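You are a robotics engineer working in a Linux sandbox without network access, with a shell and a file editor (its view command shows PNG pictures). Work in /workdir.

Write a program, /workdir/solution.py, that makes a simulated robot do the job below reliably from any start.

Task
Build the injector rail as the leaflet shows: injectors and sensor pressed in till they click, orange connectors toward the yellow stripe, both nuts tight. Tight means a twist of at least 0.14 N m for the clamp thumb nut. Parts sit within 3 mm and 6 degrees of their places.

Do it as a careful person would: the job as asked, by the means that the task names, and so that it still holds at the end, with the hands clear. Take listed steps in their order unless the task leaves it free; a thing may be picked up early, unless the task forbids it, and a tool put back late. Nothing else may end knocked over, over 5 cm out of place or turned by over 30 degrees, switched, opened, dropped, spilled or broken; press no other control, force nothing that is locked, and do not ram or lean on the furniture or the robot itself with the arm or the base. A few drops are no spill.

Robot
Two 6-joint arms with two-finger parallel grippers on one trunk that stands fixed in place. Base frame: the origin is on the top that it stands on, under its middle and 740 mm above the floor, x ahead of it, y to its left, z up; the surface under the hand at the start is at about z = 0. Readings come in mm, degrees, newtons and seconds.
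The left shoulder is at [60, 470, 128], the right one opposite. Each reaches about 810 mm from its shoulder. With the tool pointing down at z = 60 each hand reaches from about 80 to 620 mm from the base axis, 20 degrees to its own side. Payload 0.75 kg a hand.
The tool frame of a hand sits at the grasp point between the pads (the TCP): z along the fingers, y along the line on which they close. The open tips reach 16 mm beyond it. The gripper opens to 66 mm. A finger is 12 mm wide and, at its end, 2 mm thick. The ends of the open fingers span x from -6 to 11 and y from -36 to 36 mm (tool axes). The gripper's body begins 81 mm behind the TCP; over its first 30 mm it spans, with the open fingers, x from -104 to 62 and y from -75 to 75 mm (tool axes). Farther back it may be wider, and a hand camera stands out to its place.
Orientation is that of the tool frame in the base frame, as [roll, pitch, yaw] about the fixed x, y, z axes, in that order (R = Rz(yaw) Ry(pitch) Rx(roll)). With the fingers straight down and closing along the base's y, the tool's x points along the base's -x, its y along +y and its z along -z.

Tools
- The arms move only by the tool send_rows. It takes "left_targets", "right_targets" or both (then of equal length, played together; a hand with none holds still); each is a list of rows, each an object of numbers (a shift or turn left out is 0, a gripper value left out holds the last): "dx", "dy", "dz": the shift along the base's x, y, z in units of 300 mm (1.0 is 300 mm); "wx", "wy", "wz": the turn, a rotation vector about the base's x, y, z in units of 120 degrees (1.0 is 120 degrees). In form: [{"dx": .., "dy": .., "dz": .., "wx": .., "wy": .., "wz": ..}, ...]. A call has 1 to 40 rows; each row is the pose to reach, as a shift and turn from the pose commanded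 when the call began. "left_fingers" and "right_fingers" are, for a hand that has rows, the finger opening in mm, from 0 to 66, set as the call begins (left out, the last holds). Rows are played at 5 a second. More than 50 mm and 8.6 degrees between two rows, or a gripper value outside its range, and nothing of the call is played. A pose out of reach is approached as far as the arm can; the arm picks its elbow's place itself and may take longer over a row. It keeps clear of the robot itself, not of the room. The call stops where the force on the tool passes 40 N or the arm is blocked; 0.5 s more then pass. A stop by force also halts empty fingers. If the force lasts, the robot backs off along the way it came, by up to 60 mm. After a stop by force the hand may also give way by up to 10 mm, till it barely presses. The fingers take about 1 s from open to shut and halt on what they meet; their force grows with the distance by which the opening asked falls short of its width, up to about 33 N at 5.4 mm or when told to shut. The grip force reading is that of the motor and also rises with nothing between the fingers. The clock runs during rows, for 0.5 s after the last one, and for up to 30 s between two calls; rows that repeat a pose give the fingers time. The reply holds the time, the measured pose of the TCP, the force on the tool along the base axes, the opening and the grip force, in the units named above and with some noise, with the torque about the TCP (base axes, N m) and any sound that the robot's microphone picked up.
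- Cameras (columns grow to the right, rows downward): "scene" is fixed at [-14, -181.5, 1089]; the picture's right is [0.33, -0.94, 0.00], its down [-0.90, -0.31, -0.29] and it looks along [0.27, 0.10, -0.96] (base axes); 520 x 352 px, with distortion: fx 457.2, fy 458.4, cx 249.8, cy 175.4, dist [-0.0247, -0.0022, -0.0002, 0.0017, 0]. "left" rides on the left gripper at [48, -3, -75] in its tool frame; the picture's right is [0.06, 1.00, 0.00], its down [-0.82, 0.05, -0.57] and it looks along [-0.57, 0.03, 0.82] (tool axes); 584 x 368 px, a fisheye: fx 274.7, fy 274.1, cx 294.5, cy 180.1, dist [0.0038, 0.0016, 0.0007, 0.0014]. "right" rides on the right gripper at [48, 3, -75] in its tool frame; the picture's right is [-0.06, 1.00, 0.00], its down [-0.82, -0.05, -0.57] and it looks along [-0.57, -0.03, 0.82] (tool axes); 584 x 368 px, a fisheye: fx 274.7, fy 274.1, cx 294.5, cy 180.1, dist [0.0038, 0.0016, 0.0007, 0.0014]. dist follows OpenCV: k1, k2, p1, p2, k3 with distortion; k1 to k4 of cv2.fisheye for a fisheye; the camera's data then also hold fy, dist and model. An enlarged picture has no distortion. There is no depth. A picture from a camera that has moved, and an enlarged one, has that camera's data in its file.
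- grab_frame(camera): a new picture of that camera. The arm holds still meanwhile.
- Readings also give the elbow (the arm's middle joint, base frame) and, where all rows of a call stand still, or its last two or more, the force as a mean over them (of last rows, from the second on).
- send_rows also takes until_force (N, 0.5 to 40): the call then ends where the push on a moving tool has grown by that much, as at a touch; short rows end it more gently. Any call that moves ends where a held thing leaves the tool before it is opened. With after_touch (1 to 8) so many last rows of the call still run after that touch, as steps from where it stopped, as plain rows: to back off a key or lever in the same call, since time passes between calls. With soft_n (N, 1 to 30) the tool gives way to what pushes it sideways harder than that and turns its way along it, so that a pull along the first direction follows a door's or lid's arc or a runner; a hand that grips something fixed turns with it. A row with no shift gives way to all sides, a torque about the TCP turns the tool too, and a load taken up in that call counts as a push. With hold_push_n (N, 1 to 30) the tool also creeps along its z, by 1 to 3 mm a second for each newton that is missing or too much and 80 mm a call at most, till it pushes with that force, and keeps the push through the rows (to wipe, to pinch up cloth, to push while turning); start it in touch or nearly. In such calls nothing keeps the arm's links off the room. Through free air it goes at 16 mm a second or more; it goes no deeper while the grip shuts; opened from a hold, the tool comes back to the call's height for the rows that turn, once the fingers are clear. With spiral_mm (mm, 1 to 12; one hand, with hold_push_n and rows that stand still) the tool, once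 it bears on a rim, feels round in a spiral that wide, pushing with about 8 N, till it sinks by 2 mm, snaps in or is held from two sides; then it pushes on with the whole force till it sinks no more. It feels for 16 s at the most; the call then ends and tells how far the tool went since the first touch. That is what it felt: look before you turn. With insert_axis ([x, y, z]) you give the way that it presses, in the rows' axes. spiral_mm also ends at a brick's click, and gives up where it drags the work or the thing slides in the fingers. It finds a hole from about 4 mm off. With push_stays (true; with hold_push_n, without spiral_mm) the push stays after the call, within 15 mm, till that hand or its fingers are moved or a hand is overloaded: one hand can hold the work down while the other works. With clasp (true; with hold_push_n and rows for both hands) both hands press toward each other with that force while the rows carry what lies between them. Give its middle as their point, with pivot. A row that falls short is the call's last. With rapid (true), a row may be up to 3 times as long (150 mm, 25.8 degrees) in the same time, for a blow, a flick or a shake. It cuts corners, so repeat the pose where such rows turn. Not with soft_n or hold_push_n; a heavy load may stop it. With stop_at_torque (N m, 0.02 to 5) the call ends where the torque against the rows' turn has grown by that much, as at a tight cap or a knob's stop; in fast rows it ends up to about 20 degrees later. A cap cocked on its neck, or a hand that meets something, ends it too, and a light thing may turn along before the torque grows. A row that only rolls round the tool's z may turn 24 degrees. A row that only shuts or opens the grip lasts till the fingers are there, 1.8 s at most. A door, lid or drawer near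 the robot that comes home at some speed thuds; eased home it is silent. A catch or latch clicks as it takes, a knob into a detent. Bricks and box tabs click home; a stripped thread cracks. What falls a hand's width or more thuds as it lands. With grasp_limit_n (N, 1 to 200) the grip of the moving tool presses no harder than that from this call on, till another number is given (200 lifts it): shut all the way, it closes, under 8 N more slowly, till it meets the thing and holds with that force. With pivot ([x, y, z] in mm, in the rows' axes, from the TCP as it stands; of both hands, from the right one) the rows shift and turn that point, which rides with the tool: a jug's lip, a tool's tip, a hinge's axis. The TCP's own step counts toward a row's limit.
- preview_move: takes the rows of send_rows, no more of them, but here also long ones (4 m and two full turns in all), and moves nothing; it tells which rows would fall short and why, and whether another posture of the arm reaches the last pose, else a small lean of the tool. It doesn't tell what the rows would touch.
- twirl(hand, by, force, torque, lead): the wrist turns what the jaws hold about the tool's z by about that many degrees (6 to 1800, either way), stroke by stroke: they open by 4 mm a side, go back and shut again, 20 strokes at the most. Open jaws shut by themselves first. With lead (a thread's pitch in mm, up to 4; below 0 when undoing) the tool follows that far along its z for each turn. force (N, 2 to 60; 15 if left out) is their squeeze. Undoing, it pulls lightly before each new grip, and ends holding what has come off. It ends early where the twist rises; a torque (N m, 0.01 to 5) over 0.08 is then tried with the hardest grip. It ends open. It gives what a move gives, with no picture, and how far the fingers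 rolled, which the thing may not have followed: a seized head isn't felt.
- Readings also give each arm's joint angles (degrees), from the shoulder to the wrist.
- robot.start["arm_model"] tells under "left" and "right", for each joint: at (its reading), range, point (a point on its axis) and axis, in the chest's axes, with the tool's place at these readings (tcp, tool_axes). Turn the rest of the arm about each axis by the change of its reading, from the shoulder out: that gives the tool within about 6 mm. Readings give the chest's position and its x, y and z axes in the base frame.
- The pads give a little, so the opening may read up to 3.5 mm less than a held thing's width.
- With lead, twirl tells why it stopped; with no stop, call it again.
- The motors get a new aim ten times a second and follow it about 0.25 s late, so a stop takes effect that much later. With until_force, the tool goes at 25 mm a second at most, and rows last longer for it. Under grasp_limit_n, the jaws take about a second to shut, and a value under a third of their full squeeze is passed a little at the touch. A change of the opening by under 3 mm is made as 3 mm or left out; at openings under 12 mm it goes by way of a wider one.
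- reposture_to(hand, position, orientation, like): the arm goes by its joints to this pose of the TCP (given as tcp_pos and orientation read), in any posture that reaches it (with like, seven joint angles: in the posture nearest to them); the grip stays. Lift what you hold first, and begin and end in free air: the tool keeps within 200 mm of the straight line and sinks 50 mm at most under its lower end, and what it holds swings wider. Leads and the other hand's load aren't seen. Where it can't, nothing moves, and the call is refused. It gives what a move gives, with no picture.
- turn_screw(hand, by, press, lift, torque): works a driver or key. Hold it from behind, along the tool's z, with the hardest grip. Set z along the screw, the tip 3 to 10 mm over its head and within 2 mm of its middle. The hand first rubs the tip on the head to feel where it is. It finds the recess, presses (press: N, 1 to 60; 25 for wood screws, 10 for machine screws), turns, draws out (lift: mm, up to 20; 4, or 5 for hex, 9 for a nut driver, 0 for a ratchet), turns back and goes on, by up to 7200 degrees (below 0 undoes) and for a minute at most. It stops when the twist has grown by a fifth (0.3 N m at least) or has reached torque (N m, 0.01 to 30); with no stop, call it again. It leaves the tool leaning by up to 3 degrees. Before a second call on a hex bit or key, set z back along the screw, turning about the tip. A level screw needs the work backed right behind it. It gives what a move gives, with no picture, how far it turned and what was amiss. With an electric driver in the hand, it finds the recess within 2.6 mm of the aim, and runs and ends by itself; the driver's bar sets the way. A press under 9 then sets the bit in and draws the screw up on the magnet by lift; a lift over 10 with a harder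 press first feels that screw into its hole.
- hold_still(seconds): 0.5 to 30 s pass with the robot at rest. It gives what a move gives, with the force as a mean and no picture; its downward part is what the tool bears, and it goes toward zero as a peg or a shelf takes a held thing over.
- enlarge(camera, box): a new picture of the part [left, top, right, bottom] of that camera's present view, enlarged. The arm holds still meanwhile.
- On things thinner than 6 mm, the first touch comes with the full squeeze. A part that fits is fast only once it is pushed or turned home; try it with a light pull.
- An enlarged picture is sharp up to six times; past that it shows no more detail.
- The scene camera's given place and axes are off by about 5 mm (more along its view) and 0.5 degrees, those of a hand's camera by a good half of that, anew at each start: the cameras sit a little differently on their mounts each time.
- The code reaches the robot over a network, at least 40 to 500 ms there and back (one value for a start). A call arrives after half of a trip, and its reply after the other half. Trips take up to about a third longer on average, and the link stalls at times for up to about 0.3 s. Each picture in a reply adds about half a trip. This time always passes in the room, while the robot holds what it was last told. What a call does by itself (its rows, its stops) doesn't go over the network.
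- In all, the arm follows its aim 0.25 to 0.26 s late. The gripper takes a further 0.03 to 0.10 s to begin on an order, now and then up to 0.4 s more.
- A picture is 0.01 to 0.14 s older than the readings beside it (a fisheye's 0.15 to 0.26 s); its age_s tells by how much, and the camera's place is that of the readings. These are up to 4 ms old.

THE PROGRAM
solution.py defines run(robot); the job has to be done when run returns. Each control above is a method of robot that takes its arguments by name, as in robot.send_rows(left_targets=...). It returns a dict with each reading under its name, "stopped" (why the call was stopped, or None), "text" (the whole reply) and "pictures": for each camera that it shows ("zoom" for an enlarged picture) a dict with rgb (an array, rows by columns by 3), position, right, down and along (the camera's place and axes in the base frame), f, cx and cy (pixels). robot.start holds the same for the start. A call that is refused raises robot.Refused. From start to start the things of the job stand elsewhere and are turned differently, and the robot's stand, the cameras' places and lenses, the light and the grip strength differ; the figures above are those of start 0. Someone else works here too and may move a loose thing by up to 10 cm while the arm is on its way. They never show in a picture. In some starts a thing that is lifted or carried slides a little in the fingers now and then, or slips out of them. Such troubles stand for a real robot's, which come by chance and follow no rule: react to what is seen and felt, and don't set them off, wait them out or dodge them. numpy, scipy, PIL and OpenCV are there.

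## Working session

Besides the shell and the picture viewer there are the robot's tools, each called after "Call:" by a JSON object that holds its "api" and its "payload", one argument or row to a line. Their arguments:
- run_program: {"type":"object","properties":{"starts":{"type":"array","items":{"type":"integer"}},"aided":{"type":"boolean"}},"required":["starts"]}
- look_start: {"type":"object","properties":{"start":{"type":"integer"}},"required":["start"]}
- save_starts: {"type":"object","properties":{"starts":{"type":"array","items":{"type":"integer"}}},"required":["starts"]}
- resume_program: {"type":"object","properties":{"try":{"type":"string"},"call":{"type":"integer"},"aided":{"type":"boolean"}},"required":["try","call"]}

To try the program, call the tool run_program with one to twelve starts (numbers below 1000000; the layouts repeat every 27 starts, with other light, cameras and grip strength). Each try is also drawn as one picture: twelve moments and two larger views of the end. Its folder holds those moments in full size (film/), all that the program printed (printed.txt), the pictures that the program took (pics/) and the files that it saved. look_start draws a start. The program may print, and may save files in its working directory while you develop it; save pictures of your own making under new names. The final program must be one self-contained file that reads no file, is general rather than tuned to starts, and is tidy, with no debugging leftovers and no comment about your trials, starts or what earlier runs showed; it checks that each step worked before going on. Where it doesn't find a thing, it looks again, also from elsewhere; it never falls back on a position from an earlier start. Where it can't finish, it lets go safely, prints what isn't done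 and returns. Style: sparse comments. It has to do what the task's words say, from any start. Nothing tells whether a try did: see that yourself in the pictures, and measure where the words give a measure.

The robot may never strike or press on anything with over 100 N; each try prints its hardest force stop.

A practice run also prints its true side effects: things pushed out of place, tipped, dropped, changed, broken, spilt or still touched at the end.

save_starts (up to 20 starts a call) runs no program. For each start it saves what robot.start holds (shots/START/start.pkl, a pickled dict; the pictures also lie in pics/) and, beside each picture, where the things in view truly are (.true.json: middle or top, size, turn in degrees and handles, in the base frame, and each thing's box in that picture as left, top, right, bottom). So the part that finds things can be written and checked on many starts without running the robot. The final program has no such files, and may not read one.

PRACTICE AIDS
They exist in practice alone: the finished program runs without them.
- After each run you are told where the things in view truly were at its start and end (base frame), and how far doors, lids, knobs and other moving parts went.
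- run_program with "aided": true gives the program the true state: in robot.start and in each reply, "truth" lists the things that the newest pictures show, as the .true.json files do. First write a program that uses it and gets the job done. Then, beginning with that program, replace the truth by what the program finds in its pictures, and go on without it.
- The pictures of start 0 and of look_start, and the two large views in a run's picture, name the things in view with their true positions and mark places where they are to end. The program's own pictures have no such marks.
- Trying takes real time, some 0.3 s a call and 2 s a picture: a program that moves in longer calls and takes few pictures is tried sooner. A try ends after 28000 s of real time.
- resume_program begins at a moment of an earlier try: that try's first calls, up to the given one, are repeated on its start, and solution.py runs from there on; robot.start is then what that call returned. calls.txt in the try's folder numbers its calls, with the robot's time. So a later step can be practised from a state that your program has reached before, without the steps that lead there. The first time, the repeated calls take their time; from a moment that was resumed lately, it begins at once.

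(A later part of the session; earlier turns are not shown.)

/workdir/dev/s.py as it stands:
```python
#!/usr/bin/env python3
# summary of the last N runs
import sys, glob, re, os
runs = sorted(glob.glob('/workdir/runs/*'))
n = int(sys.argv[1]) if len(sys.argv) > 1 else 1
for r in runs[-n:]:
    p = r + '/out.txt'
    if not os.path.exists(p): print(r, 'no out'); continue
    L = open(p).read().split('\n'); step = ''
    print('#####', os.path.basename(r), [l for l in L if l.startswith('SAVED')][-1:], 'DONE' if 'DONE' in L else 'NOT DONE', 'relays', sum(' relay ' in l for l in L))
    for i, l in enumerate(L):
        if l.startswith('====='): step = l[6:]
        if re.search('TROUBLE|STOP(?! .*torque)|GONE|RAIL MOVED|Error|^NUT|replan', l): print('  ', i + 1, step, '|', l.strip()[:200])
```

Call:
{"api": "run_program", "payload": {
  "starts": [0,1,2,3,4,5,6,7],
  "aided": true
}}

```text
start 0: the program ran to its end; ended at 956 s after 410 calls; force stops 0; side effects: none; picture: runs/051_start0/film.png
truly, at the start (base frame, mm): injector rail body middle [257.0, -194.0, 45.0], turned 92.0 degrees; injector seal middle [207.0, 30.0, 6.0], turned -76.0 degrees; injector seal middle [339.0, -23.0, 6.0], turned -82.0 degrees; injector seal middle [405.0, 183.0, 6.0], turned 69.0 degrees; injector seal middle [408.0, 8.0, 6.0], turned 157.0 degrees; clamp bar middle [84.0, -213.0, 4.0], turned -101.0 degrees; gas injector middle [350.0, 335.0, 10.0], turned 118.0 degrees; gas injector middle [433.0, 104.0, 10.0], turned -169.0 degrees; gas injector middle [191.0, 107.0, 10.0], turned 22.0 degrees; gas injector middle [394.0, -219.0, 10.0], turned -1.0 degrees; clamp thumb nut middle [278.0, -454.0, 8.0], turned 25.0 degrees; clamp thumb nut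 middle [305.0, -559.0, 8.0], turned -45.0 degrees; pressure sensor middle [413.0, -363.0, 11.0], turned -56.0 degrees; injector block middle [315.0, 150.0, 16.0], turned -90.0 degrees; leaflet middle [595.0, -192.0, 133.0], turned -78.0 degrees; sensor block middle [360.0, -460.0, 10.0], turned -90.0 degrees
truly, at the end (base frame, mm):

start 1: the program ran to its end; ended at 926 s after 379 calls; force stops 0; side effects: none; picture: runs/051_start1/film.png
truly, at the start (base frame, mm): injector rail body middle [280.0, -42.0, 45.0], turned -90.0 degrees; injector seal middle [196.0, 108.0, 6.0], turned 35.0 degrees; injector seal middle [420.0, 139.0, 6.0], turned 160.0 degrees; injector seal middle [153.0, 8.0, 6.0], turned -69.0 degrees; injector seal middle [176.0, -195.0, 6.0], turned -110.0 degrees; clamp bar middle [452.0, -276.0, 4.0], turned -3.0 degrees; gas injector middle [348.0, 419.0, 10.0], turned 73.0 degrees; gas injector middle [377.0, -21.0, 10.0], turned -122.0 degrees; gas injector middle [236.0, 436.0, 10.0], turned 176.0 degrees; gas injector middle [132.0, 284.0, 10.0], turned 82.0 degrees; clamp thumb nut middle [173.0, -147.0, 8.0], turned 59.0 degrees; clamp thumb nut middle [395.0, -110.0, 8.0], turned -50.0 degrees; pressure sensor middle [273.0, -317.0, 11.0], turned -49.0 degrees; leaflet middle [582.0, -22.0, 133.0], turned -93.0 degrees; injector block middle [315.0, 250.0, 16.0], turned -90.0 degrees; sensor block middle [360.0, -360.0, 10.0], turned -90.0 degrees
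truly, at the end (base frame, mm): injector rail body middle [280.0, -42.0, 45.0], turned -90.0 degrees; injector seal middle [196.0, 108.0, 6.0], turned 35.0 degrees; injector seal middle [420.0, 139.0, 6.0], turned 160.0 degrees; injector seal middle [279.0, 31.0, 35.0], turned 36.0 degrees; injector seal middle [176.0, -195.0, 6.0], turned -110.0 degrees; clamp bar middle [278.0, -30.0, 79.0], turned -90.0 degrees; gas injector middle [348.0, 419.0, 10.0], turned 73.0 degrees; gas injector middle [377.0, -21.0, 10.0], turned -122.0 degrees; gas injector middle [236.0, 436.0, 10.0], turned 176.0 degrees; gas injector middle [132.0, 284.0, 10.0], turned 82.0 degrees; clamp thumb nut middle [279.0, 65.0, 90.0], turned 36.0 degrees; clamp thumb nut middle [395.0, -110.0, 8.0], turned -50.0 degrees; pressure sensor middle [273.0, -317.0, 11.0], turned -49.0 degrees; sensor block middle [360.0, -360.0, 10.0], turned -90.0 degrees; injector block middle [315.0, 250.0, 16.0], turned -90.0 degrees

start 2: the program ran to its end; ended at 961 s after 405 calls; force stops 0; side effects: none; picture: runs/051_start2/film.png
truly, at the start (base frame, mm): injector rail body middle [227.0, -265.0, 45.0], turned -83.0 degrees; injector seal middle [225.0, -77.0, 6.0], turned 169.0 degrees; injector seal middle [200.0, 197.0, 6.0], turned -4.0 degrees; injector seal middle [136.0, 140.0, 6.0], turned -96.0 degrees; injector seal middle [320.0, -112.0, 6.0], turned -113.0 degrees; clamp bar middle [388.0, -289.0, 4.0], turned 81.0 degrees; gas injector middle [245.0, 321.0, 10.0], turned -1.0 degrees; gas injector middle [166.0, 74.0, 10.0], turned 118.0 degrees; gas injector middle [365.0, -12.0, 10.0], turned 159.0 degrees; gas injector middle [147.0, -43.0, 10.0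], turned -142.0 degrees; clamp thumb nut middle [132.0, -152.0, 8.0], turned 159.0 degrees; clamp thumb nut middle [292.0, -554.0, 8.0], turned -152.0 degrees; pressure sensor middle [325.0, -242.0, 11.0], turned 83.0 degrees; injector block middle [315.0, 150.0, 16.0], turned -90.0 degrees; leaflet middle [574.0, -42.0, 133.0], turned -87.0 degrees; sensor block middle [360.0, -460.0, 10.0], turned -90.0 degrees
truly, at the end (base frame, mm): injector rail body middle [221.0, -268.0, 45.0], turned -81.0 degrees; injector seal middle [225.0, -77.0, 6.0], turned 169.0 degrees; injector seal middle [200.0, 197.0, 6.0], turned -4.0 degrees; injector seal middle [136.0, 140.0, 6.0], turned -96.0 degrees; injector seal middle [210.0, -196.0, 35.0], turned -57.0 degrees; clamp bar middle [218.0, -256.0, 79.0], turned 99.0 degrees; gas injector middle [245.0, 321.0, 10.0], turned -1.0 degrees; gas injector middle [166.0, 74.0, 10.0], turned 118.0 degrees; gas injector middle [365.0, -12.0, 10.0], turned 159.0 degrees; gas injector middle [147.0, -43.0, 10.0], turned -142.0 degrees; clamp thumb nut middle [318.0, -121.0, 10.0], turned 32.0 degrees; clamp thumb nut middle [205.0, -163.0, 90.0], turned 68.0 degrees; pressure sensor middle [325.0, -242.0, 11.0], turned 83.0 degrees; sensor block middle [360.0, -460.0, 10.0], turned -90.0 degrees; injector block middle [315.0, 150.0, 16.0], turned -90.0 degrees

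start 3: the program ran to its end; ended at 983 s after 459 calls; force stops 0; side effects: none; picture: runs/051_start3/film.png
truly, at the start (base frame, mm): injector rail body middle [280.0, 58.0, 45.0], turned -90.0 degrees; injector seal middle [427.0, 134.0, 6.0], turned -132.0 degrees; injector seal middle [164.0, 395.0, 6.0], turned 83.0 degrees; injector seal middle [181.0, 117.0, 6.0], turned 135.0 degrees; injector seal middle [358.0, 41.0, 6.0], turned 32.0 degrees; clamp bar middle [266.0, -278.0, 4.0], turned -98.0 degrees; gas injector middle [476.0, 321.0, 10.0], turned 62.0 degrees; gas injector middle [227.0, 280.0, 10.0], turned 1.0 degrees; gas injector middle [105.0, 148.0, 10.0], turned -106.0 degrees; gas injector middle [103.0, 24.0, 10.0], turned 30.0 degrees; clamp thumb nut middle [71.0, -224.0, 8.0], turned 18.0 degrees; clamp thumb nut middle [131.0, -255.0, 8.0], turned -159.0 degrees; pressure sensor middle [465.0, -236.0, 11.0], turned -101.0 degrees; leaflet middle [587.0, 27.0, 133.0], turned -98.0 degrees; sensor block middle [360.0, -260.0, 10.0], turned -90.0 degrees; injector block middle [315.0, 350.0, 16.0], turned -90.0 degrees
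truly, at the end (base frame, mm): injector rail body middle [275.0, 54.0, 45.0], turned -91.0 degrees; injector seal middle [277.0, 126.0, 35.0], turned 162.0 degrees; injector seal middle [164.0, 395.0, 6.0], turned 83.0 degrees; injector seal middle [181.0, 117.0, 6.0], turned 135.0 degrees; injector seal middle [359.0, 41.0, 6.0], turned 49.0 degrees; clamp bar middle [276.0, 67.0, 78.0], turned 89.0 degrees; gas injector middle [476.0, 321.0, 10.0], turned 62.0 degrees; gas injector middle [227.0, 280.0, 10.0], turned 1.0 degrees; gas injector middle [105.0, 148.0, 10.0], turned -106.0 degrees; gas injector middle [103.0, 24.0, 10.0], turned 30.0 degrees; clamp thumb nut middle [274.0, -28.0, 90.0], turned -169.0 degrees; clamp thumb nut middle [277.0, 160.0, 90.0], turned 167.0 degrees; pressure sensor middle [465.0, -236.0, 11.0], turned -101.0 degrees; injector block middle [315.0, 350.0, 16.0], turned -90.0 degrees; sensor block middle [360.0, -260.0, 10.0], turned -90.0 degrees

start 4: the program ran to its end; ended at 626 s after 303 calls; force stops 1, the hardest at 40 N; side effects: none; picture: runs/051_start4/film.png
truly, at the start (base frame, mm): injector rail body middle [260.0, 49.0, 45.0], turned 18.0 degrees; injector seal middle [396.0, 424.0, 6.0], turned -167.0 degrees; injector seal middle [349.0, 169.0, 6.0], turned 44.0 degrees; injector seal middle [238.0, 261.0, 6.0], turned -125.0 degrees; injector seal middle [267.0, 205.0, 6.0], turned -165.0 degrees; clamp bar middle [147.0, -258.0, 4.0], turned -125.0 degrees; gas injector middle [262.0, 493.0, 10.0], turned 62.0 degrees; gas injector middle [400.0, 327.0, 10.0], turned 176.0 degrees; gas injector middle [185.0, 397.0, 10.0], turned 103.0 degrees; gas injector middle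 [380.0, 503.0, 10.0], turned -113.0 degrees; clamp thumb nut middle [286.0, -129.0, 8.0], turned -21.0 degrees; clamp thumb nut middle [361.0, -347.0, 8.0], turned 131.0 degrees; pressure sensor middle [248.0, -75.0, 11.0], turned 16.0 degrees; sensor block middle [360.0, -260.0, 10.0], turned -90.0 degrees; injector block middle [315.0, 350.0, 16.0], turned -90.0 degrees; leaflet middle [583.0, 133.0, 133.0], turned -96.0 degrees
truly, at the end (base frame, mm): injector rail body middle [260.0, 48.0, 45.0], turned 18.0 degrees; injector seal middle [50.0, -45.0, 8.0], turned 79.0 degrees; injector seal middle [372.0, 163.0, 8.0], turned -145.0 degrees; injector seal middle [85.0, -31.0, 8.0], turned -154.0 degrees; injector seal middle [396.0, 427.0, 8.0], turned 108.0 degrees; clamp bar middle [147.0, -258.0, 4.0], turned -125.0 degrees; gas injector middle [262.0, 493.0, 10.0], turned 62.0 degrees; gas injector middle [400.0, 327.0, 10.0], turned 176.0 degrees; gas injector middle [185.0, 397.0, 10.0], turned 103.0 degrees; gas injector middle [380.0, 503.0, 10.0], turned -113.0 degrees; clamp thumb nut middle [286.0, -129.0, 8.0], turned -21.0 degrees; clamp thumb nut middle [361.0, -347.0, 8.0], turned 131.0 degrees; pressure sensor middle [248.0, -75.0, 11.0], turned 16.0 degrees; injector block middle [315.0, 350.0, 16.0], turned -90.0 degrees; sensor block middle [360.0, -260.0, 10.0], turned -90.0 degrees

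start 5: the program ran to its end; ended at 746 s after 421 calls; force stops 0; side effects: none; picture: runs/051_start5/film.png
truly, at the start (base frame, mm): injector rail body middle [224.0, -74.0, 45.0], turned -164.0 degrees; injector seal middle [271.0, 68.0, 6.0], turned 87.0 degrees; injector seal middle [39.0, 253.0, 6.0], turned 64.0 degrees; injector seal middle [218.0, 175.0, 6.0], turned -25.0 degrees; injector seal middle [259.0, 168.0, 6.0], turned 79.0 degrees; clamp bar middle [172.0, -287.0, 4.0], turned -134.0 degrees; gas injector middle [218.0, 272.0, 10.0], turned -17.0 degrees; gas injector middle [122.0, 302.0, 10.0], turned -24.0 degrees; gas injector middle [326.0, 83.0, 10.0], turned 172.0 degrees; gas injector middle [87.0, 187.0, 10.0], turned 122.0 degrees; clamp thumb nut middle [501.0, -265.0, 8.0], turned -139.0 degrees; clamp thumb nut middle [399.0, -221.0, 8.0], turned -12.0 degrees; pressure sensor middle [430.0, -13.0, 11.0], turned -9.0 degrees; injector block middle [315.0, 300.0, 16.0], turned -90.0 degrees; leaflet middle [596.0, 18.0, 133.0], turned -84.0 degrees; sensor block middle [360.0, -310.0, 10.0], turned -90.0 degrees
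truly, at the end (base frame, mm): injector rail body middle [226.0, -80.0, 45.0], turned -167.0 degrees; injector seal middle [297.0, -63.0, 35.0], turned 167.0 degrees; injector seal middle [39.0, 253.0, 6.0], turned 64.0 degrees; injector seal middle [218.0, 175.0, 6.0], turned -25.0 degrees; injector seal middle [259.0, 168.0, 6.0], turned 79.0 degrees; clamp bar middle [238.0, -78.0, 78.0], turned -166.0 degrees; gas injector middle [218.0, 272.0, 10.0], turned -17.0 degrees; gas injector middle [122.0, 302.0, 10.0], turned -24.0 degrees; gas injector middle [326.0, 83.0, 10.0], turned 172.0 degrees; gas injector middle [87.0, 187.0, 10.0], turned 122.0 degrees; clamp thumb nut middle [147.0, -99.0, 90.0], turned -170.0 degrees; clamp thumb nut middle [330.0, -56.0, 90.0], turned 1.0 degrees; pressure sensor middle [430.0, -13.0, 11.0], turned -9.0 degrees; injector block middle [315.0, 300.0, 16.0], turned -90.0 degrees; sensor block middle [360.0, -310.0, 10.0], turned -90.0 degrees

start 6: the program ran to its end; ended at 909 s after 460 calls; force stops 0; side effects: none; picture: runs/051_start6/film.png
truly, at the start (base frame, mm): injector rail body middle [254.0, -209.0, 45.0], turned 77.0 degrees; injector seal middle [272.0, 6.0, 6.0], turned 51.0 degrees; injector seal middle [126.0, -66.0, 6.0], turned -98.0 degrees; injector seal middle [400.0, -14.0, 6.0], turned 156.0 degrees; injector seal middle [140.0, -3.0, 6.0], turned -114.0 degrees; clamp bar middle [103.0, -242.0, 4.0], turned 72.0 degrees; gas injector middle [47.0, 237.0, 10.0], turned -163.0 degrees; gas injector middle [240.0, 74.0, 10.0], turned -8.0 degrees; gas injector middle [173.0, 220.0, 10.0], turned 173.0 degrees; gas injector middle [416.0, 226.0, 10.0], turned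 10.0 degrees; clamp thumb nut middle [380.0, -104.0, 8.0], turned 106.0 degrees; clamp thumb nut middle [398.0, -201.0, 8.0], turned -53.0 degrees; pressure sensor middle [241.0, -545.0, 11.0], turned -6.0 degrees; injector block middle [315.0, 150.0, 16.0], turned -90.0 degrees; leaflet middle [587.0, -70.0, 133.0], turned -96.0 degrees; sensor block middle [360.0, -460.0, 10.0], turned -90.0 degrees
truly, at the end (base frame, mm): injector rail body middle [248.0, -210.0, 45.0], turned 76.0 degrees; injector seal middle [272.0, 6.0, 6.0], turned 51.0 degrees; injector seal middle [126.0, -66.0, 6.0], turned -98.0 degrees; injector seal middle [220.0, -281.0, 40.0], turned 29.0 degrees; injector seal middle [140.0, -3.0, 6.0], turned -114.0 degrees; clamp bar middle [245.0, -222.0, 78.0], turned -104.0 degrees; gas injector middle [47.0, 237.0, 10.0], turned -163.0 degrees; gas injector middle [240.0, 74.0, 10.0], turned -8.0 degrees; gas injector middle [173.0, 220.0, 10.0], turned 173.0 degrees; gas injector middle [416.0, 226.0, 10.0], turned 10.0 degrees; clamp thumb nut middle [223.0, -313.0, 90.0], turned -13.0 degrees; clamp thumb nut middle [268.0, -131.0, 90.0], turned -167.0 degrees; pressure sensor middle [241.0, -545.0, 11.0], turned -6.0 degrees; sensor block middle [360.0, -460.0, 10.0], turned -90.0 degrees; injector block middle [315.0, 150.0, 16.0], turned -90.0 degrees

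start 7: the program ran to its end; ended at 778 s after 416 calls; force stops 0; side effects: none; picture: runs/051_start7/film.png
truly, at the start (base frame, mm): injector rail body middle [259.0, 45.0, 45.0], turned -96.0 degrees; injector seal middle [399.0, 256.0, 6.0], turned 163.0 degrees; injector seal middle [464.0, 356.0, 6.0], turned 22.0 degrees; injector seal middle [463.0, 291.0, 6.0], turned -32.0 degrees; injector seal middle [193.0, 384.0, 6.0], turned -112.0 degrees; clamp bar middle [134.0, -289.0, 4.0], turned 130.0 degrees; gas injector middle [208.0, 479.0, 10.0], turned 69.0 degrees; gas injector middle [58.0, 328.0, 10.0], turned 52.0 degrees; gas injector middle [84.0, 208.0, 10.0], turned -162.0 degrees; gas injector middle [386.0, 49.0, 10.0], turned -53.0 degrees; clamp thumb nut middle [132.0, -40.0, 8.0], turned -110.0 degrees; clamp thumb nut middle [387.0, -173.0, 8.0], turned 28.0 degrees; pressure sensor middle [308.0, -163.0, 11.0], turned -81.0 degrees; sensor block middle [360.0, -260.0, 10.0], turned -90.0 degrees; injector block middle [315.0, 350.0, 16.0], turned -90.0 degrees; hose clip middle [660.0, 570.0, 6.0], turned -90.0 degrees
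truly, at the end (base frame, mm): injector rail body middle [254.0, 42.0, 45.0], turned -97.0 degrees; injector seal middle [263.0, 114.0, 35.0], turned -20.0 degrees; injector seal middle [464.0, 356.0, 6.0], turned 22.0 degrees; injector seal middle [463.0, 291.0, 6.0], turned -32.0 degrees; injector seal middle [193.0, 384.0, 6.0], turned -112.0 degrees; clamp bar middle [256.0, 53.0, 78.0], turned -97.0 degrees; gas injector middle [208.0, 479.0, 10.0], turned 69.0 degrees; gas injector middle [58.0, 328.0, 10.0], turned 52.0 degrees; gas injector middle [84.0, 208.0, 10.0], turned -162.0 degrees; gas injector middle [386.0, 49.0, 10.0], turned -53.0 degrees; clamp thumb nut middle [267.0, 148.0, 90.0], turned 120.0 degrees; clamp thumb nut middle [244.0, -39.0, 90.0], turned 119.0 degrees; pressure sensor middle [308.0, -163.0, 11.0], turned -81.0 degrees; injector block middle [315.0, 350.0, 16.0], turned -90.0 degrees; sensor block middle [360.0, -260.0, 10.0], turned -90.0 degrees
```

```bash
cd /workdir; dev/s.py 8 | cut -c1-170
```

```text
##### 051_start0 ['SAVED thumbnut1 565.3 cpu 31'] NOT DONE relays 5
   121 thumb nut 1 | replan [   4.04    1.02   -1.77   -9.05   -0.26 -179.7 ]
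   127 thumb nut 1 | replan [   4.39   -2.55   -1.77   -9.54   -0.34 -179.45]
   128 thumb nut 1 | TROUBLE Trouble('there is no way to carry the nut')
   151 thumb nut 1 | STOP stopped in row 6 (right hand): the held thing left the tool; the commanded pose is now the measured one [-1.6 -1.4  0.2] [0.01, -0.11, 0.03]
   152 thumb nut 1 | TROUBLE Stopped('the right arm was stopped: stopped in row 6 (right hand): the held thing left the tool; the commanded pose is now the measured one')
   218 thumb nut 1 | NUT 5.517707863410667 [np.float64(0.125), np.float64(0.355)] None None
   226 thumb nut 2 | replan [ 1.61  3.02 -3.53 -8.87  3.99  0.09]
   232 thumb nut 2 | replan [ -0.58   0.04  -0.16 178.95   0.89  -4.88]
   237 thumb nut 2 | replan [ -0.31  -0.01  -0.53 176.19   0.01  -4.95]
   238 thumb nut 2 | TROUBLE Trouble('there is no way to carry the nut')
   250 thumb nut 2 | replan [  0.03   0.55  -1.61 179.62  -0.01  -3.46]
   251 thumb nut 2 | TROUBLE Trouble('there is no way to carry the nut')
   264 thumb nut 2 | replan [ -0.53   1.14  -0.38 -51.98 172.29  -0.09]
   265 thumb nut 2 | TROUBLE Trouble('there is no way to carry the nut')
   277 thumb nut 2 | replan [  0.42  -0.57  -1.64 178.2   -0.01   1.49]
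   278 thumb nut 2 | TROUBLE Trouble('there is no way to carry the nut')
   291 thumb nut 2 | replan [ -0.01   0.43  -1.08 177.45  -0.37   3.24]
   292 thumb nut 2 | TROUBLE Trouble('there is no way to carry the nut')
   299 thumb nut 2 | TROUBLE Trouble('there is no way to carry the nut')
   306 thumb nut 2 | TROUBLE Trouble('there is no way to carry the nut')
   313 thumb nut 2 | TROUBLE Trouble('there is no way to carry the nut')
   337 thumb nut 2 | if max(a.reply['time_s'] for a in self.arms) > TIME_CAP: raise RuntimeError('time cap') #dev
   339 thumb nut 2 | RuntimeError: time cap
##### 051_start1 ['SAVED thumbnut1 578.8 cpu 34'] NOT DONE relays 3
   166 thumb nut 1 | NUT 5.4956764566583995 [np.float64(0.28)] ([279.0, 65.0, 90.0], 36.0, 0) ([280.0, -42.0, 45.0], -90.0, 0)
   170 thumb nut 2 | TROUBLE Trouble('there is no way to carry the nut')
   177 thumb nut 2 | TROUBLE Trouble('there is no way to carry the nut')
   184 thumb nut 2 | TROUBLE Trouble('there is no way to carry the nut')
   191 thumb nut 2 | TROUBLE Trouble('there is no way to carry the nut')
   198 thumb nut 2 | TROUBLE Trouble('there is no way to carry the nut')
   210 thumb nut 2 | replan [-1.07 -1.23 -1.5  -8.49  4.38  0.02]
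   211 thumb nut 2 | TROUBLE Trouble('there is no way to carry the nut')
   223 thumb nut 2 | replan [-1.23 -1.32 -1.34 -9.1   5.11  0.05]
   224 thumb nut 2 | TROUBLE Trouble('there is no way to carry the nut')
   231 thumb nut 2 | TROUBLE Trouble('there is no way to carry the nut')
##### 051_start2 ['SAVED thumbnut1 706.6 cpu 23'] NOT DONE relays 8
   94 clamp bar | TROUBLE Trouble('the bar is not in the fingers')
   199 thumb nut 1 | NUT 5.466834580388472 [np.float64(0.30000000000000004)] ([205.0, -163.0, 90.0], 68.0, 0) ([221.0, -268.0, 45.0], -81.0, 0)
   203 thumb nut 2 | TROUBLE Trouble('there is no way to carry the nut')
   210 thumb nut 2 | TROUBLE Trouble('there is no way to carry the nut')
   234 thumb nut 2 | replan [  -2.39    4.62    0.39  -20.04  -11.91 -177.05]
   240 thumb nut 2 | replan [  2.94  -3.46  -1.27  -6.06  10.07 178.57]
   241 thumb nut 2 | TROUBLE Trouble('there is no way to carry the nut')
   254 thumb nut 2 | replan [ -5.13   6.32   1.97  17.51   7.32 178.48]
   260 thumb nut 2 | GONE
   271 thumb nut 2 | replan [ -3.88   5.44   0.     0.06  -0.09 179.61]
   277 thumb nut 2 | replan [  3.12  -4.39   1.73   1.08  19.92 178.39]
   278 thumb nut 2 | TROUBLE Trouble('there is no way to carry the nut')
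   302 thumb nut 2 | if max(a.reply['time_s'] for a in self.arms) > TIME_CAP: raise RuntimeError('time cap') #dev
   304 thumb nut 2 | RuntimeError: time cap
##### 051_start3 ['SAVED thumbnut2 972.7 cpu 27'] DONE relays 1
   65 seal 1 | STOP stopped in row 25 (left hand): the held thing left the tool; the commanded pose is now the measured one [-0.6  0.5 -0.7] [0.04, 0.12, -0.01]
   66 seal 1 | TROUBLE Stopped('the left arm was stopped: stopped in row 25 (left hand): the held thing left the tool; the commanded pose is now the measured one')
   175 thumb nut 1 | NUT 5.489956856079202 [np.float64(0.355)] ([277.0, 165.0, 90.0], 168.0, 0) ([278.0, 58.0, 45.0], -89.0, 0)
   229 thumb nut 2 | NUT 5.5504960033917685 [np.float64(0.275)] ([274.0, -28.0, 90.0], -169.0, 0) ([275.0, 54.0, 45.0], -91.0, 0)
##### 051_start4 ['SAVED findingtheparts 162.9 cpu 19'] NOT DONE relays 2
   76 seal 1 | TROUBLE Trouble('the seal sits badly in the fingers')
   90 seal 1 | GONE
   103 seal 1 | TROUBLE Trouble('the seal sits badly in the fingers')
   122 seal 1 | TROUBLE Trouble('the rail is not where it was')
   140 seal 1 | TROUBLE Trouble('the seal is not in the fingers')
   170 seal 1 | STOP stopped in row 13 (left hand): the force on the tool passed its limit at 40 N (the readings are from after the stop); the commanded pose is now the m
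   171 seal 1 | TROUBLE Stopped('the left arm was stopped: stopped in row 13 (left hand): the force on the tool passed its limit at 40 N (the readings are from after the 
   184 seal 1 | replan [ -1.43   0.29  -0.07   0.17   0.03 178.79]
   185 seal 1 | TROUBLE Trouble('there is no way to carry the seal')
   196 seal 1 | TROUBLE Trouble('there is no way to carry the seal')
   210 seal 1 | replan [ -0.75  -0.4   -0.07   0.21   0.05 178.57]
   211 seal 1 | TROUBLE Trouble('there is no way to carry the seal')
##### 051_start5 ['SAVED thumbnut2 734.3 cpu 26'] DONE relays 0
   152 thumb nut 1 | NUT 5.673157691731907 [np.float64(0.29000000000000004)] ([330.0, -56.0, 90.0], 1.0, 0) ([226.0, -80.0, 45.0], -167.0, 0)
   208 thumb nut 2 | NUT 5.537110756435192 [np.float64(0.26)] ([147.0, -99.0, 90.0], -170.0, 0) ([226.0, -80.0, 45.0], -167.0, 0)
##### 051_start6 ['SAVED thumbnut2 896.8 cpu 30'] DONE relays 0
   164 thumb nut 1 | NUT 5.506456661604341 [np.float64(0.35500000000000004)] ([223.0, -312.0, 90.0], -14.0, 0) ([250.0, -209.0, 45.0], 75.0, 0)
   168 thumb nut 2 | TROUBLE Trouble('there is no way to carry the nut')
   232 thumb nut 2 | NUT 5.545669560384002 [np.float64(0.22999999999999998), np.float64(0.33499999999999996)] ([268.0, -131.0, 90.0], -167.0, 0) ([248.0, -210.0, 45.0], 7
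##### 051_start7 ['SAVED thumbnut2 769.3 cpu 24'] DONE relays 0
   153 thumb nut 1 | NUT 5.495905025232003 [np.float64(0.33999999999999997)] ([268.0, 152.0, 90.0], 122.0, 0) ([257.0, 46.0, 45.0], -95.0, 0)
   206 thumb nut 2 | NUT 5.498402225906201 [np.float64(0.27)] ([244.0, -39.0, 90.0], 119.0, 0) ([254.0, 42.0, 45.0], -97.0, 0)
```

```bash
cd /workdir; sed -n '/===== seal 1/,$p' runs/051_start4/out.txt | cut -c1-180 | head -70
```

```text
===== seal 1
plan seal direct left 1.7 [371.64 184.59   5.5 ] [-44.73  22.32 100.26  -0.21  58.93 -72.92] [ 0.  0. -1.] -> [180.95  21.43  34.  ] [-77.79  26.43  86.04  -0.25  69.05  88.65] [ 0
  #53 seal 1.00 152 [-1.52 -0.24  0.15  0.08  0.14 -0.  ] lit green 1.0 green 1.0
  #54 seal 0.99 213 [-0.05  0.03  0.36 -0.01  0.15 -0.  ] lit green 1.0 green 1.0
  t178 at [-0.31  0.04  0.07 -0.03 -0.   -0.11] F [-1.1  1.8 -1.1] open 29.1 0.1 
  t180 gripped [-0.1  -0.25  0.38 -0.12 -0.06 -0.21] F [-1.3  1.  -1.6] open 13.7 3.6 
     firm 0.85 slid 0.97 [ 0.47  0.35 -0.89 -0.01 -2.68  0.  ]
  #55 hold 0.97 144 [-0.58  0.11  0.89  1.18 -2.41  0.  ] lit green 0.9 green 1.0
  #56 rail 0.71 141 [ 0.68 -2.17  0.55 -0.06 -0.07  0.05] red 0.9 lit 0.7 yellow 0.6
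     firm 0.09 slid 0.17 [-12.6   -0.1   -7.49  -0.    -9.94   0.  ]
  #57 hold 0.09 134 [-0.26  0.08  0.02 -0.    0.   -0.  ] lit green 0.1 green 0.1
TROUBLE Trouble('the seal sits badly in the fingers')
  t213 laid [ 0.23 -0.05  0.46 -0.07 -0.11 -0.08] F [-1.3  0.9 -0.4] open 12.9 1.4 
  #58 whole rail 0.72 305 [-0.24  1.62  3.69  0.62 -0.06  0.38] red 0.8 lit 0.7 yellow 0.7
  #59 set seal 0.21 45 [-0.08  0.22 -0.01 -0.   -0.    0.  ] lit green 0.5 green 0.0
  #60 set seal 0.29 50 [ 1.2   0.97 -0.24 -0.02  0.03  0.  ] lit green 0.6 green 0.0
  #61 set seal 0.46 59 [ 0.46  0.73 -0.06 -0.01  0.01  0.  ] lit green 1.0 green 0.0
  #62 set seal 0.46 61 [-0.51  0.73 -0.08 -0.    0.   -0.  ] lit green 1.0 green 0.0
     tumbled 0.70 [-0.59  0.81  0.  ]
     flat ['0.18'] propped 0.70 [ 0.02  0.08 -1.22 -0.01 -0.01  0.65]
     flat ['0.18'] propped 0.68 [-0.11 -0.11  1.48 -4.82  6.85  0.8 ]
  #64 seal 0.70 62 [ -0.4    2.12   3.75 -85.64 -30.72  25.69] lit green 0.0 green 1.0
FOUND seal [393.21 179.39   9.  ] [-0.59  0.81  0.  ]
plan seal direct left 1.7 [288.04 217.5    5.51] [ -50.23    9.27  120.9    -0.17   51.42 -148.2 ] [-0.  0. -1.] -> [179.78  20.6   34.  ] [-77.01  26.86  85.31  -0.2   69.39 -79.5
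  #65 seal 0.00 149 [-0.46  1.41  0.   -0.    0.   -0.  ] lit green 0.0 green 0.0
  GONE
  #67 seal 1.00 74 [-0.68  0.81  0.   -0.01  0.03 -0.  ] lit green 1.0 green 1.0
FOUND seal [228.44 226.52   5.5 ] [0. 0. 1.]
plan seal direct left 1.7 [256.93 273.2    5.5 ] [-48.08  -0.37 134.22  -0.2   47.73 145.44] [-0.  0. -1.] -> [179.78  20.6   34.  ] [-77.01  26.8   85.42  -0.2   69.34 -85.85] [ 0
  #68 seal 1.00 151 [-2.48 -1.68  0.12 -0.08 -0.13  0.  ] lit green 1.0 green 1.0
  #69 seal 1.00 213 [-0.21 -0.01  0.15  0.02 -0.13  0.  ] lit green 1.0 green 1.0
  t260 at [ 0.16 -0.34  0.4  -0.14 -0.01 -0.22] F [-0.5 -0.6 -0.8] open 29.1 0.1 
  t262 gripped [ 0.37 -0.43  0.5  -0.14 -0.01  0.08] F [-1.1 -0.4  0.1] open 13.7 3.8 
     firm 0.85 slid 0.95 [ 0.34  0.23 -1.31  0.04 -2.64 -0.06]
  #70 hold 0.95 139 [ 0.26 -0.31  1.31  0.75  2.53  0.06] lit green 0.9 green 1.0
  #71 rail 0.62 192 [ 0.19 -0.99  0.19 -0.06 -0.03 -0.17] red 0.7 lit 0.6 yellow 0.6
     firm 0.04 slid 0.13 [-5.13  0.17 -3.07  0.    0.3  -0.  ]
  #72 hold 0.13 150 [ 5.21  0.89  2.8  -0.04  0.3  -0.01] lit green 0.3 green 0.0
TROUBLE Trouble('the seal sits badly in the fingers')
  t295 laid [ 0.53  1.26 -0.55  0.15 -0.09  0.25] F [-0.4  1.3 -2.5] open 15.4 0.0 
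  #73 whole rail 0.69 296 [ 0.81 -1.57 -5.07 -0.19 -0.34  0.04] red 0.8 lit 0.6 yellow 0.7
  #74 set seal 0.11 57 [-0.1   0.02  0.01  0.   -0.    0.  ] lit green 0.2 green 0.0
  #75 set seal 0.32 58 [ 0.09  1.03 -0.1  -0.02  0.    0.  ] lit green 0.7 green 0.0
  #76 set seal 0.44 56 [-0.73  0.91 -0.1  -0.01 -0.01 -0.  ] lit green 1.0 green 0.0
  #77 set seal 0.35 51 [-1.34  0.65 -0.23 -0.01 -0.03 -0.  ] lit green 0.7 green 0.0
     tumbled 0.95 [-0.5   0.86  0.  ]
  #82 seal 0.95 19 [  3.19   2.55  10.17 -94.78  14.07  59.9 ] green 0.9
FOUND seal [114.92 -26.74   9.  ] [-0.5   0.86  0.  ]
plan seal direct left 1.7 [406.4  443.15   5.51] [  -6.72   10.11  119.69   -0.08   51.83 -129.14] [-0.  0. -1.] -> [180.19  18.58  33.99] [ -77.11   26.77   85.5    -0.14   69.33 
  #83 seal 1.00 152 [-0.52 -2.44  0.05 -0.1  -0.08  0.  ] lit green 1.0 green 1.0
  #84 seal 1.00 212 [-0.37  0.18  0.34 -0.09 -0.08 -0.  ] lit green 1.0 green 1.0
  t340 at [ 0.64  0.29  0.44 -0.05 -0.02 -0.06] F [-2.9  0.6 -2.3] open 29.1 0.0 
  t342 gripped [ 0.94  0.2   0.74 -0.05 -0.02 -0.06] F [-2.4  0.7 -1.2] open 14.0 3.1 
     firm 0.85 slid 0.95 [ 0.42  0.22 -1.11  0.02 -2.53 -0.04]
  #85 hold 0.95 140 [ 0.02 -0.47  1.11  2.2   1.25  0.04] lit green 0.9 green 1.0
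  #86 rail 0.34 146 [-1.02  1.14  0.13  0.   -0.01 -0.02] red 0.1 lit 0.3 yellow 0.6
  #87 rail 0.34 146 [-0.99  1.16  0.14 -0.   -0.01 -0.03] red 0.1 lit 0.3 yellow 0.6
TROUBLE Trouble('the rail is not where it was')
  t364 laid [-0.66  0.24 -0.87 -0.03  0.11  0.24] F [-3.5  0.6 -1.8] open 14.0 2.8 
  #88 whole rail 0.73 291 [ 0.28  0.55 -0.6   0.12 -0.47  0.17] red 0.8 lit 0.7 yellow 0.7
  #89 set seal 0.16 47 [ 0.14  0.15 -0.06 -0.   -0.    0.  ] lit green 0.3 green 0.0
  #90 set seal 0.33 51 [ 1.05  1.23 -0.25 -0.03  0.02  0.  ] lit green 0.7 green 0.0
  #91 set seal 0.37 58 [ 0.19  0.99 -0.07 -0.01  0.   -0.  ] lit green 0.8 green 0.0
  #92 set seal 0.45 57 [-0.61  0.76 -0.08 -0.01 -0.01 -0.  ] lit green 1.0 green 0.0
  #94 seal 1.00 75 [-1.43  0.33  0.01  0.01  0.05 -0.  ] lit green 1.0 green 1.0
FOUND seal [405.96 442.35   5.51] [ 0. -0.  1.]
plan seal direct left 2.7 [225.95 224.84   5.5 ] [-59.17   2.92 129.94  -0.18  48.74  95.9 ] [-0. -0. -1.] -> [180.39  19.    33.99] [ -77.04   26.78   85.49   -0.14   69.33 -123.3
  #95 seal 1.00 152 [ 2.1   0.79  0.18  0.07 -0.15 -0.  ] lit green 1.0 green 1.0
  #96 seal 1.00 213 [-0.1  -0.15  0.4   0.09 -0.15 -0.  ] lit green 1.0 green 1.0
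  t402 at [ 0.44 -0.27 -0.34  0.04 -0.02 -0.06] F [-1.3  1.2 -0.3] open 29.1 0.1 
```

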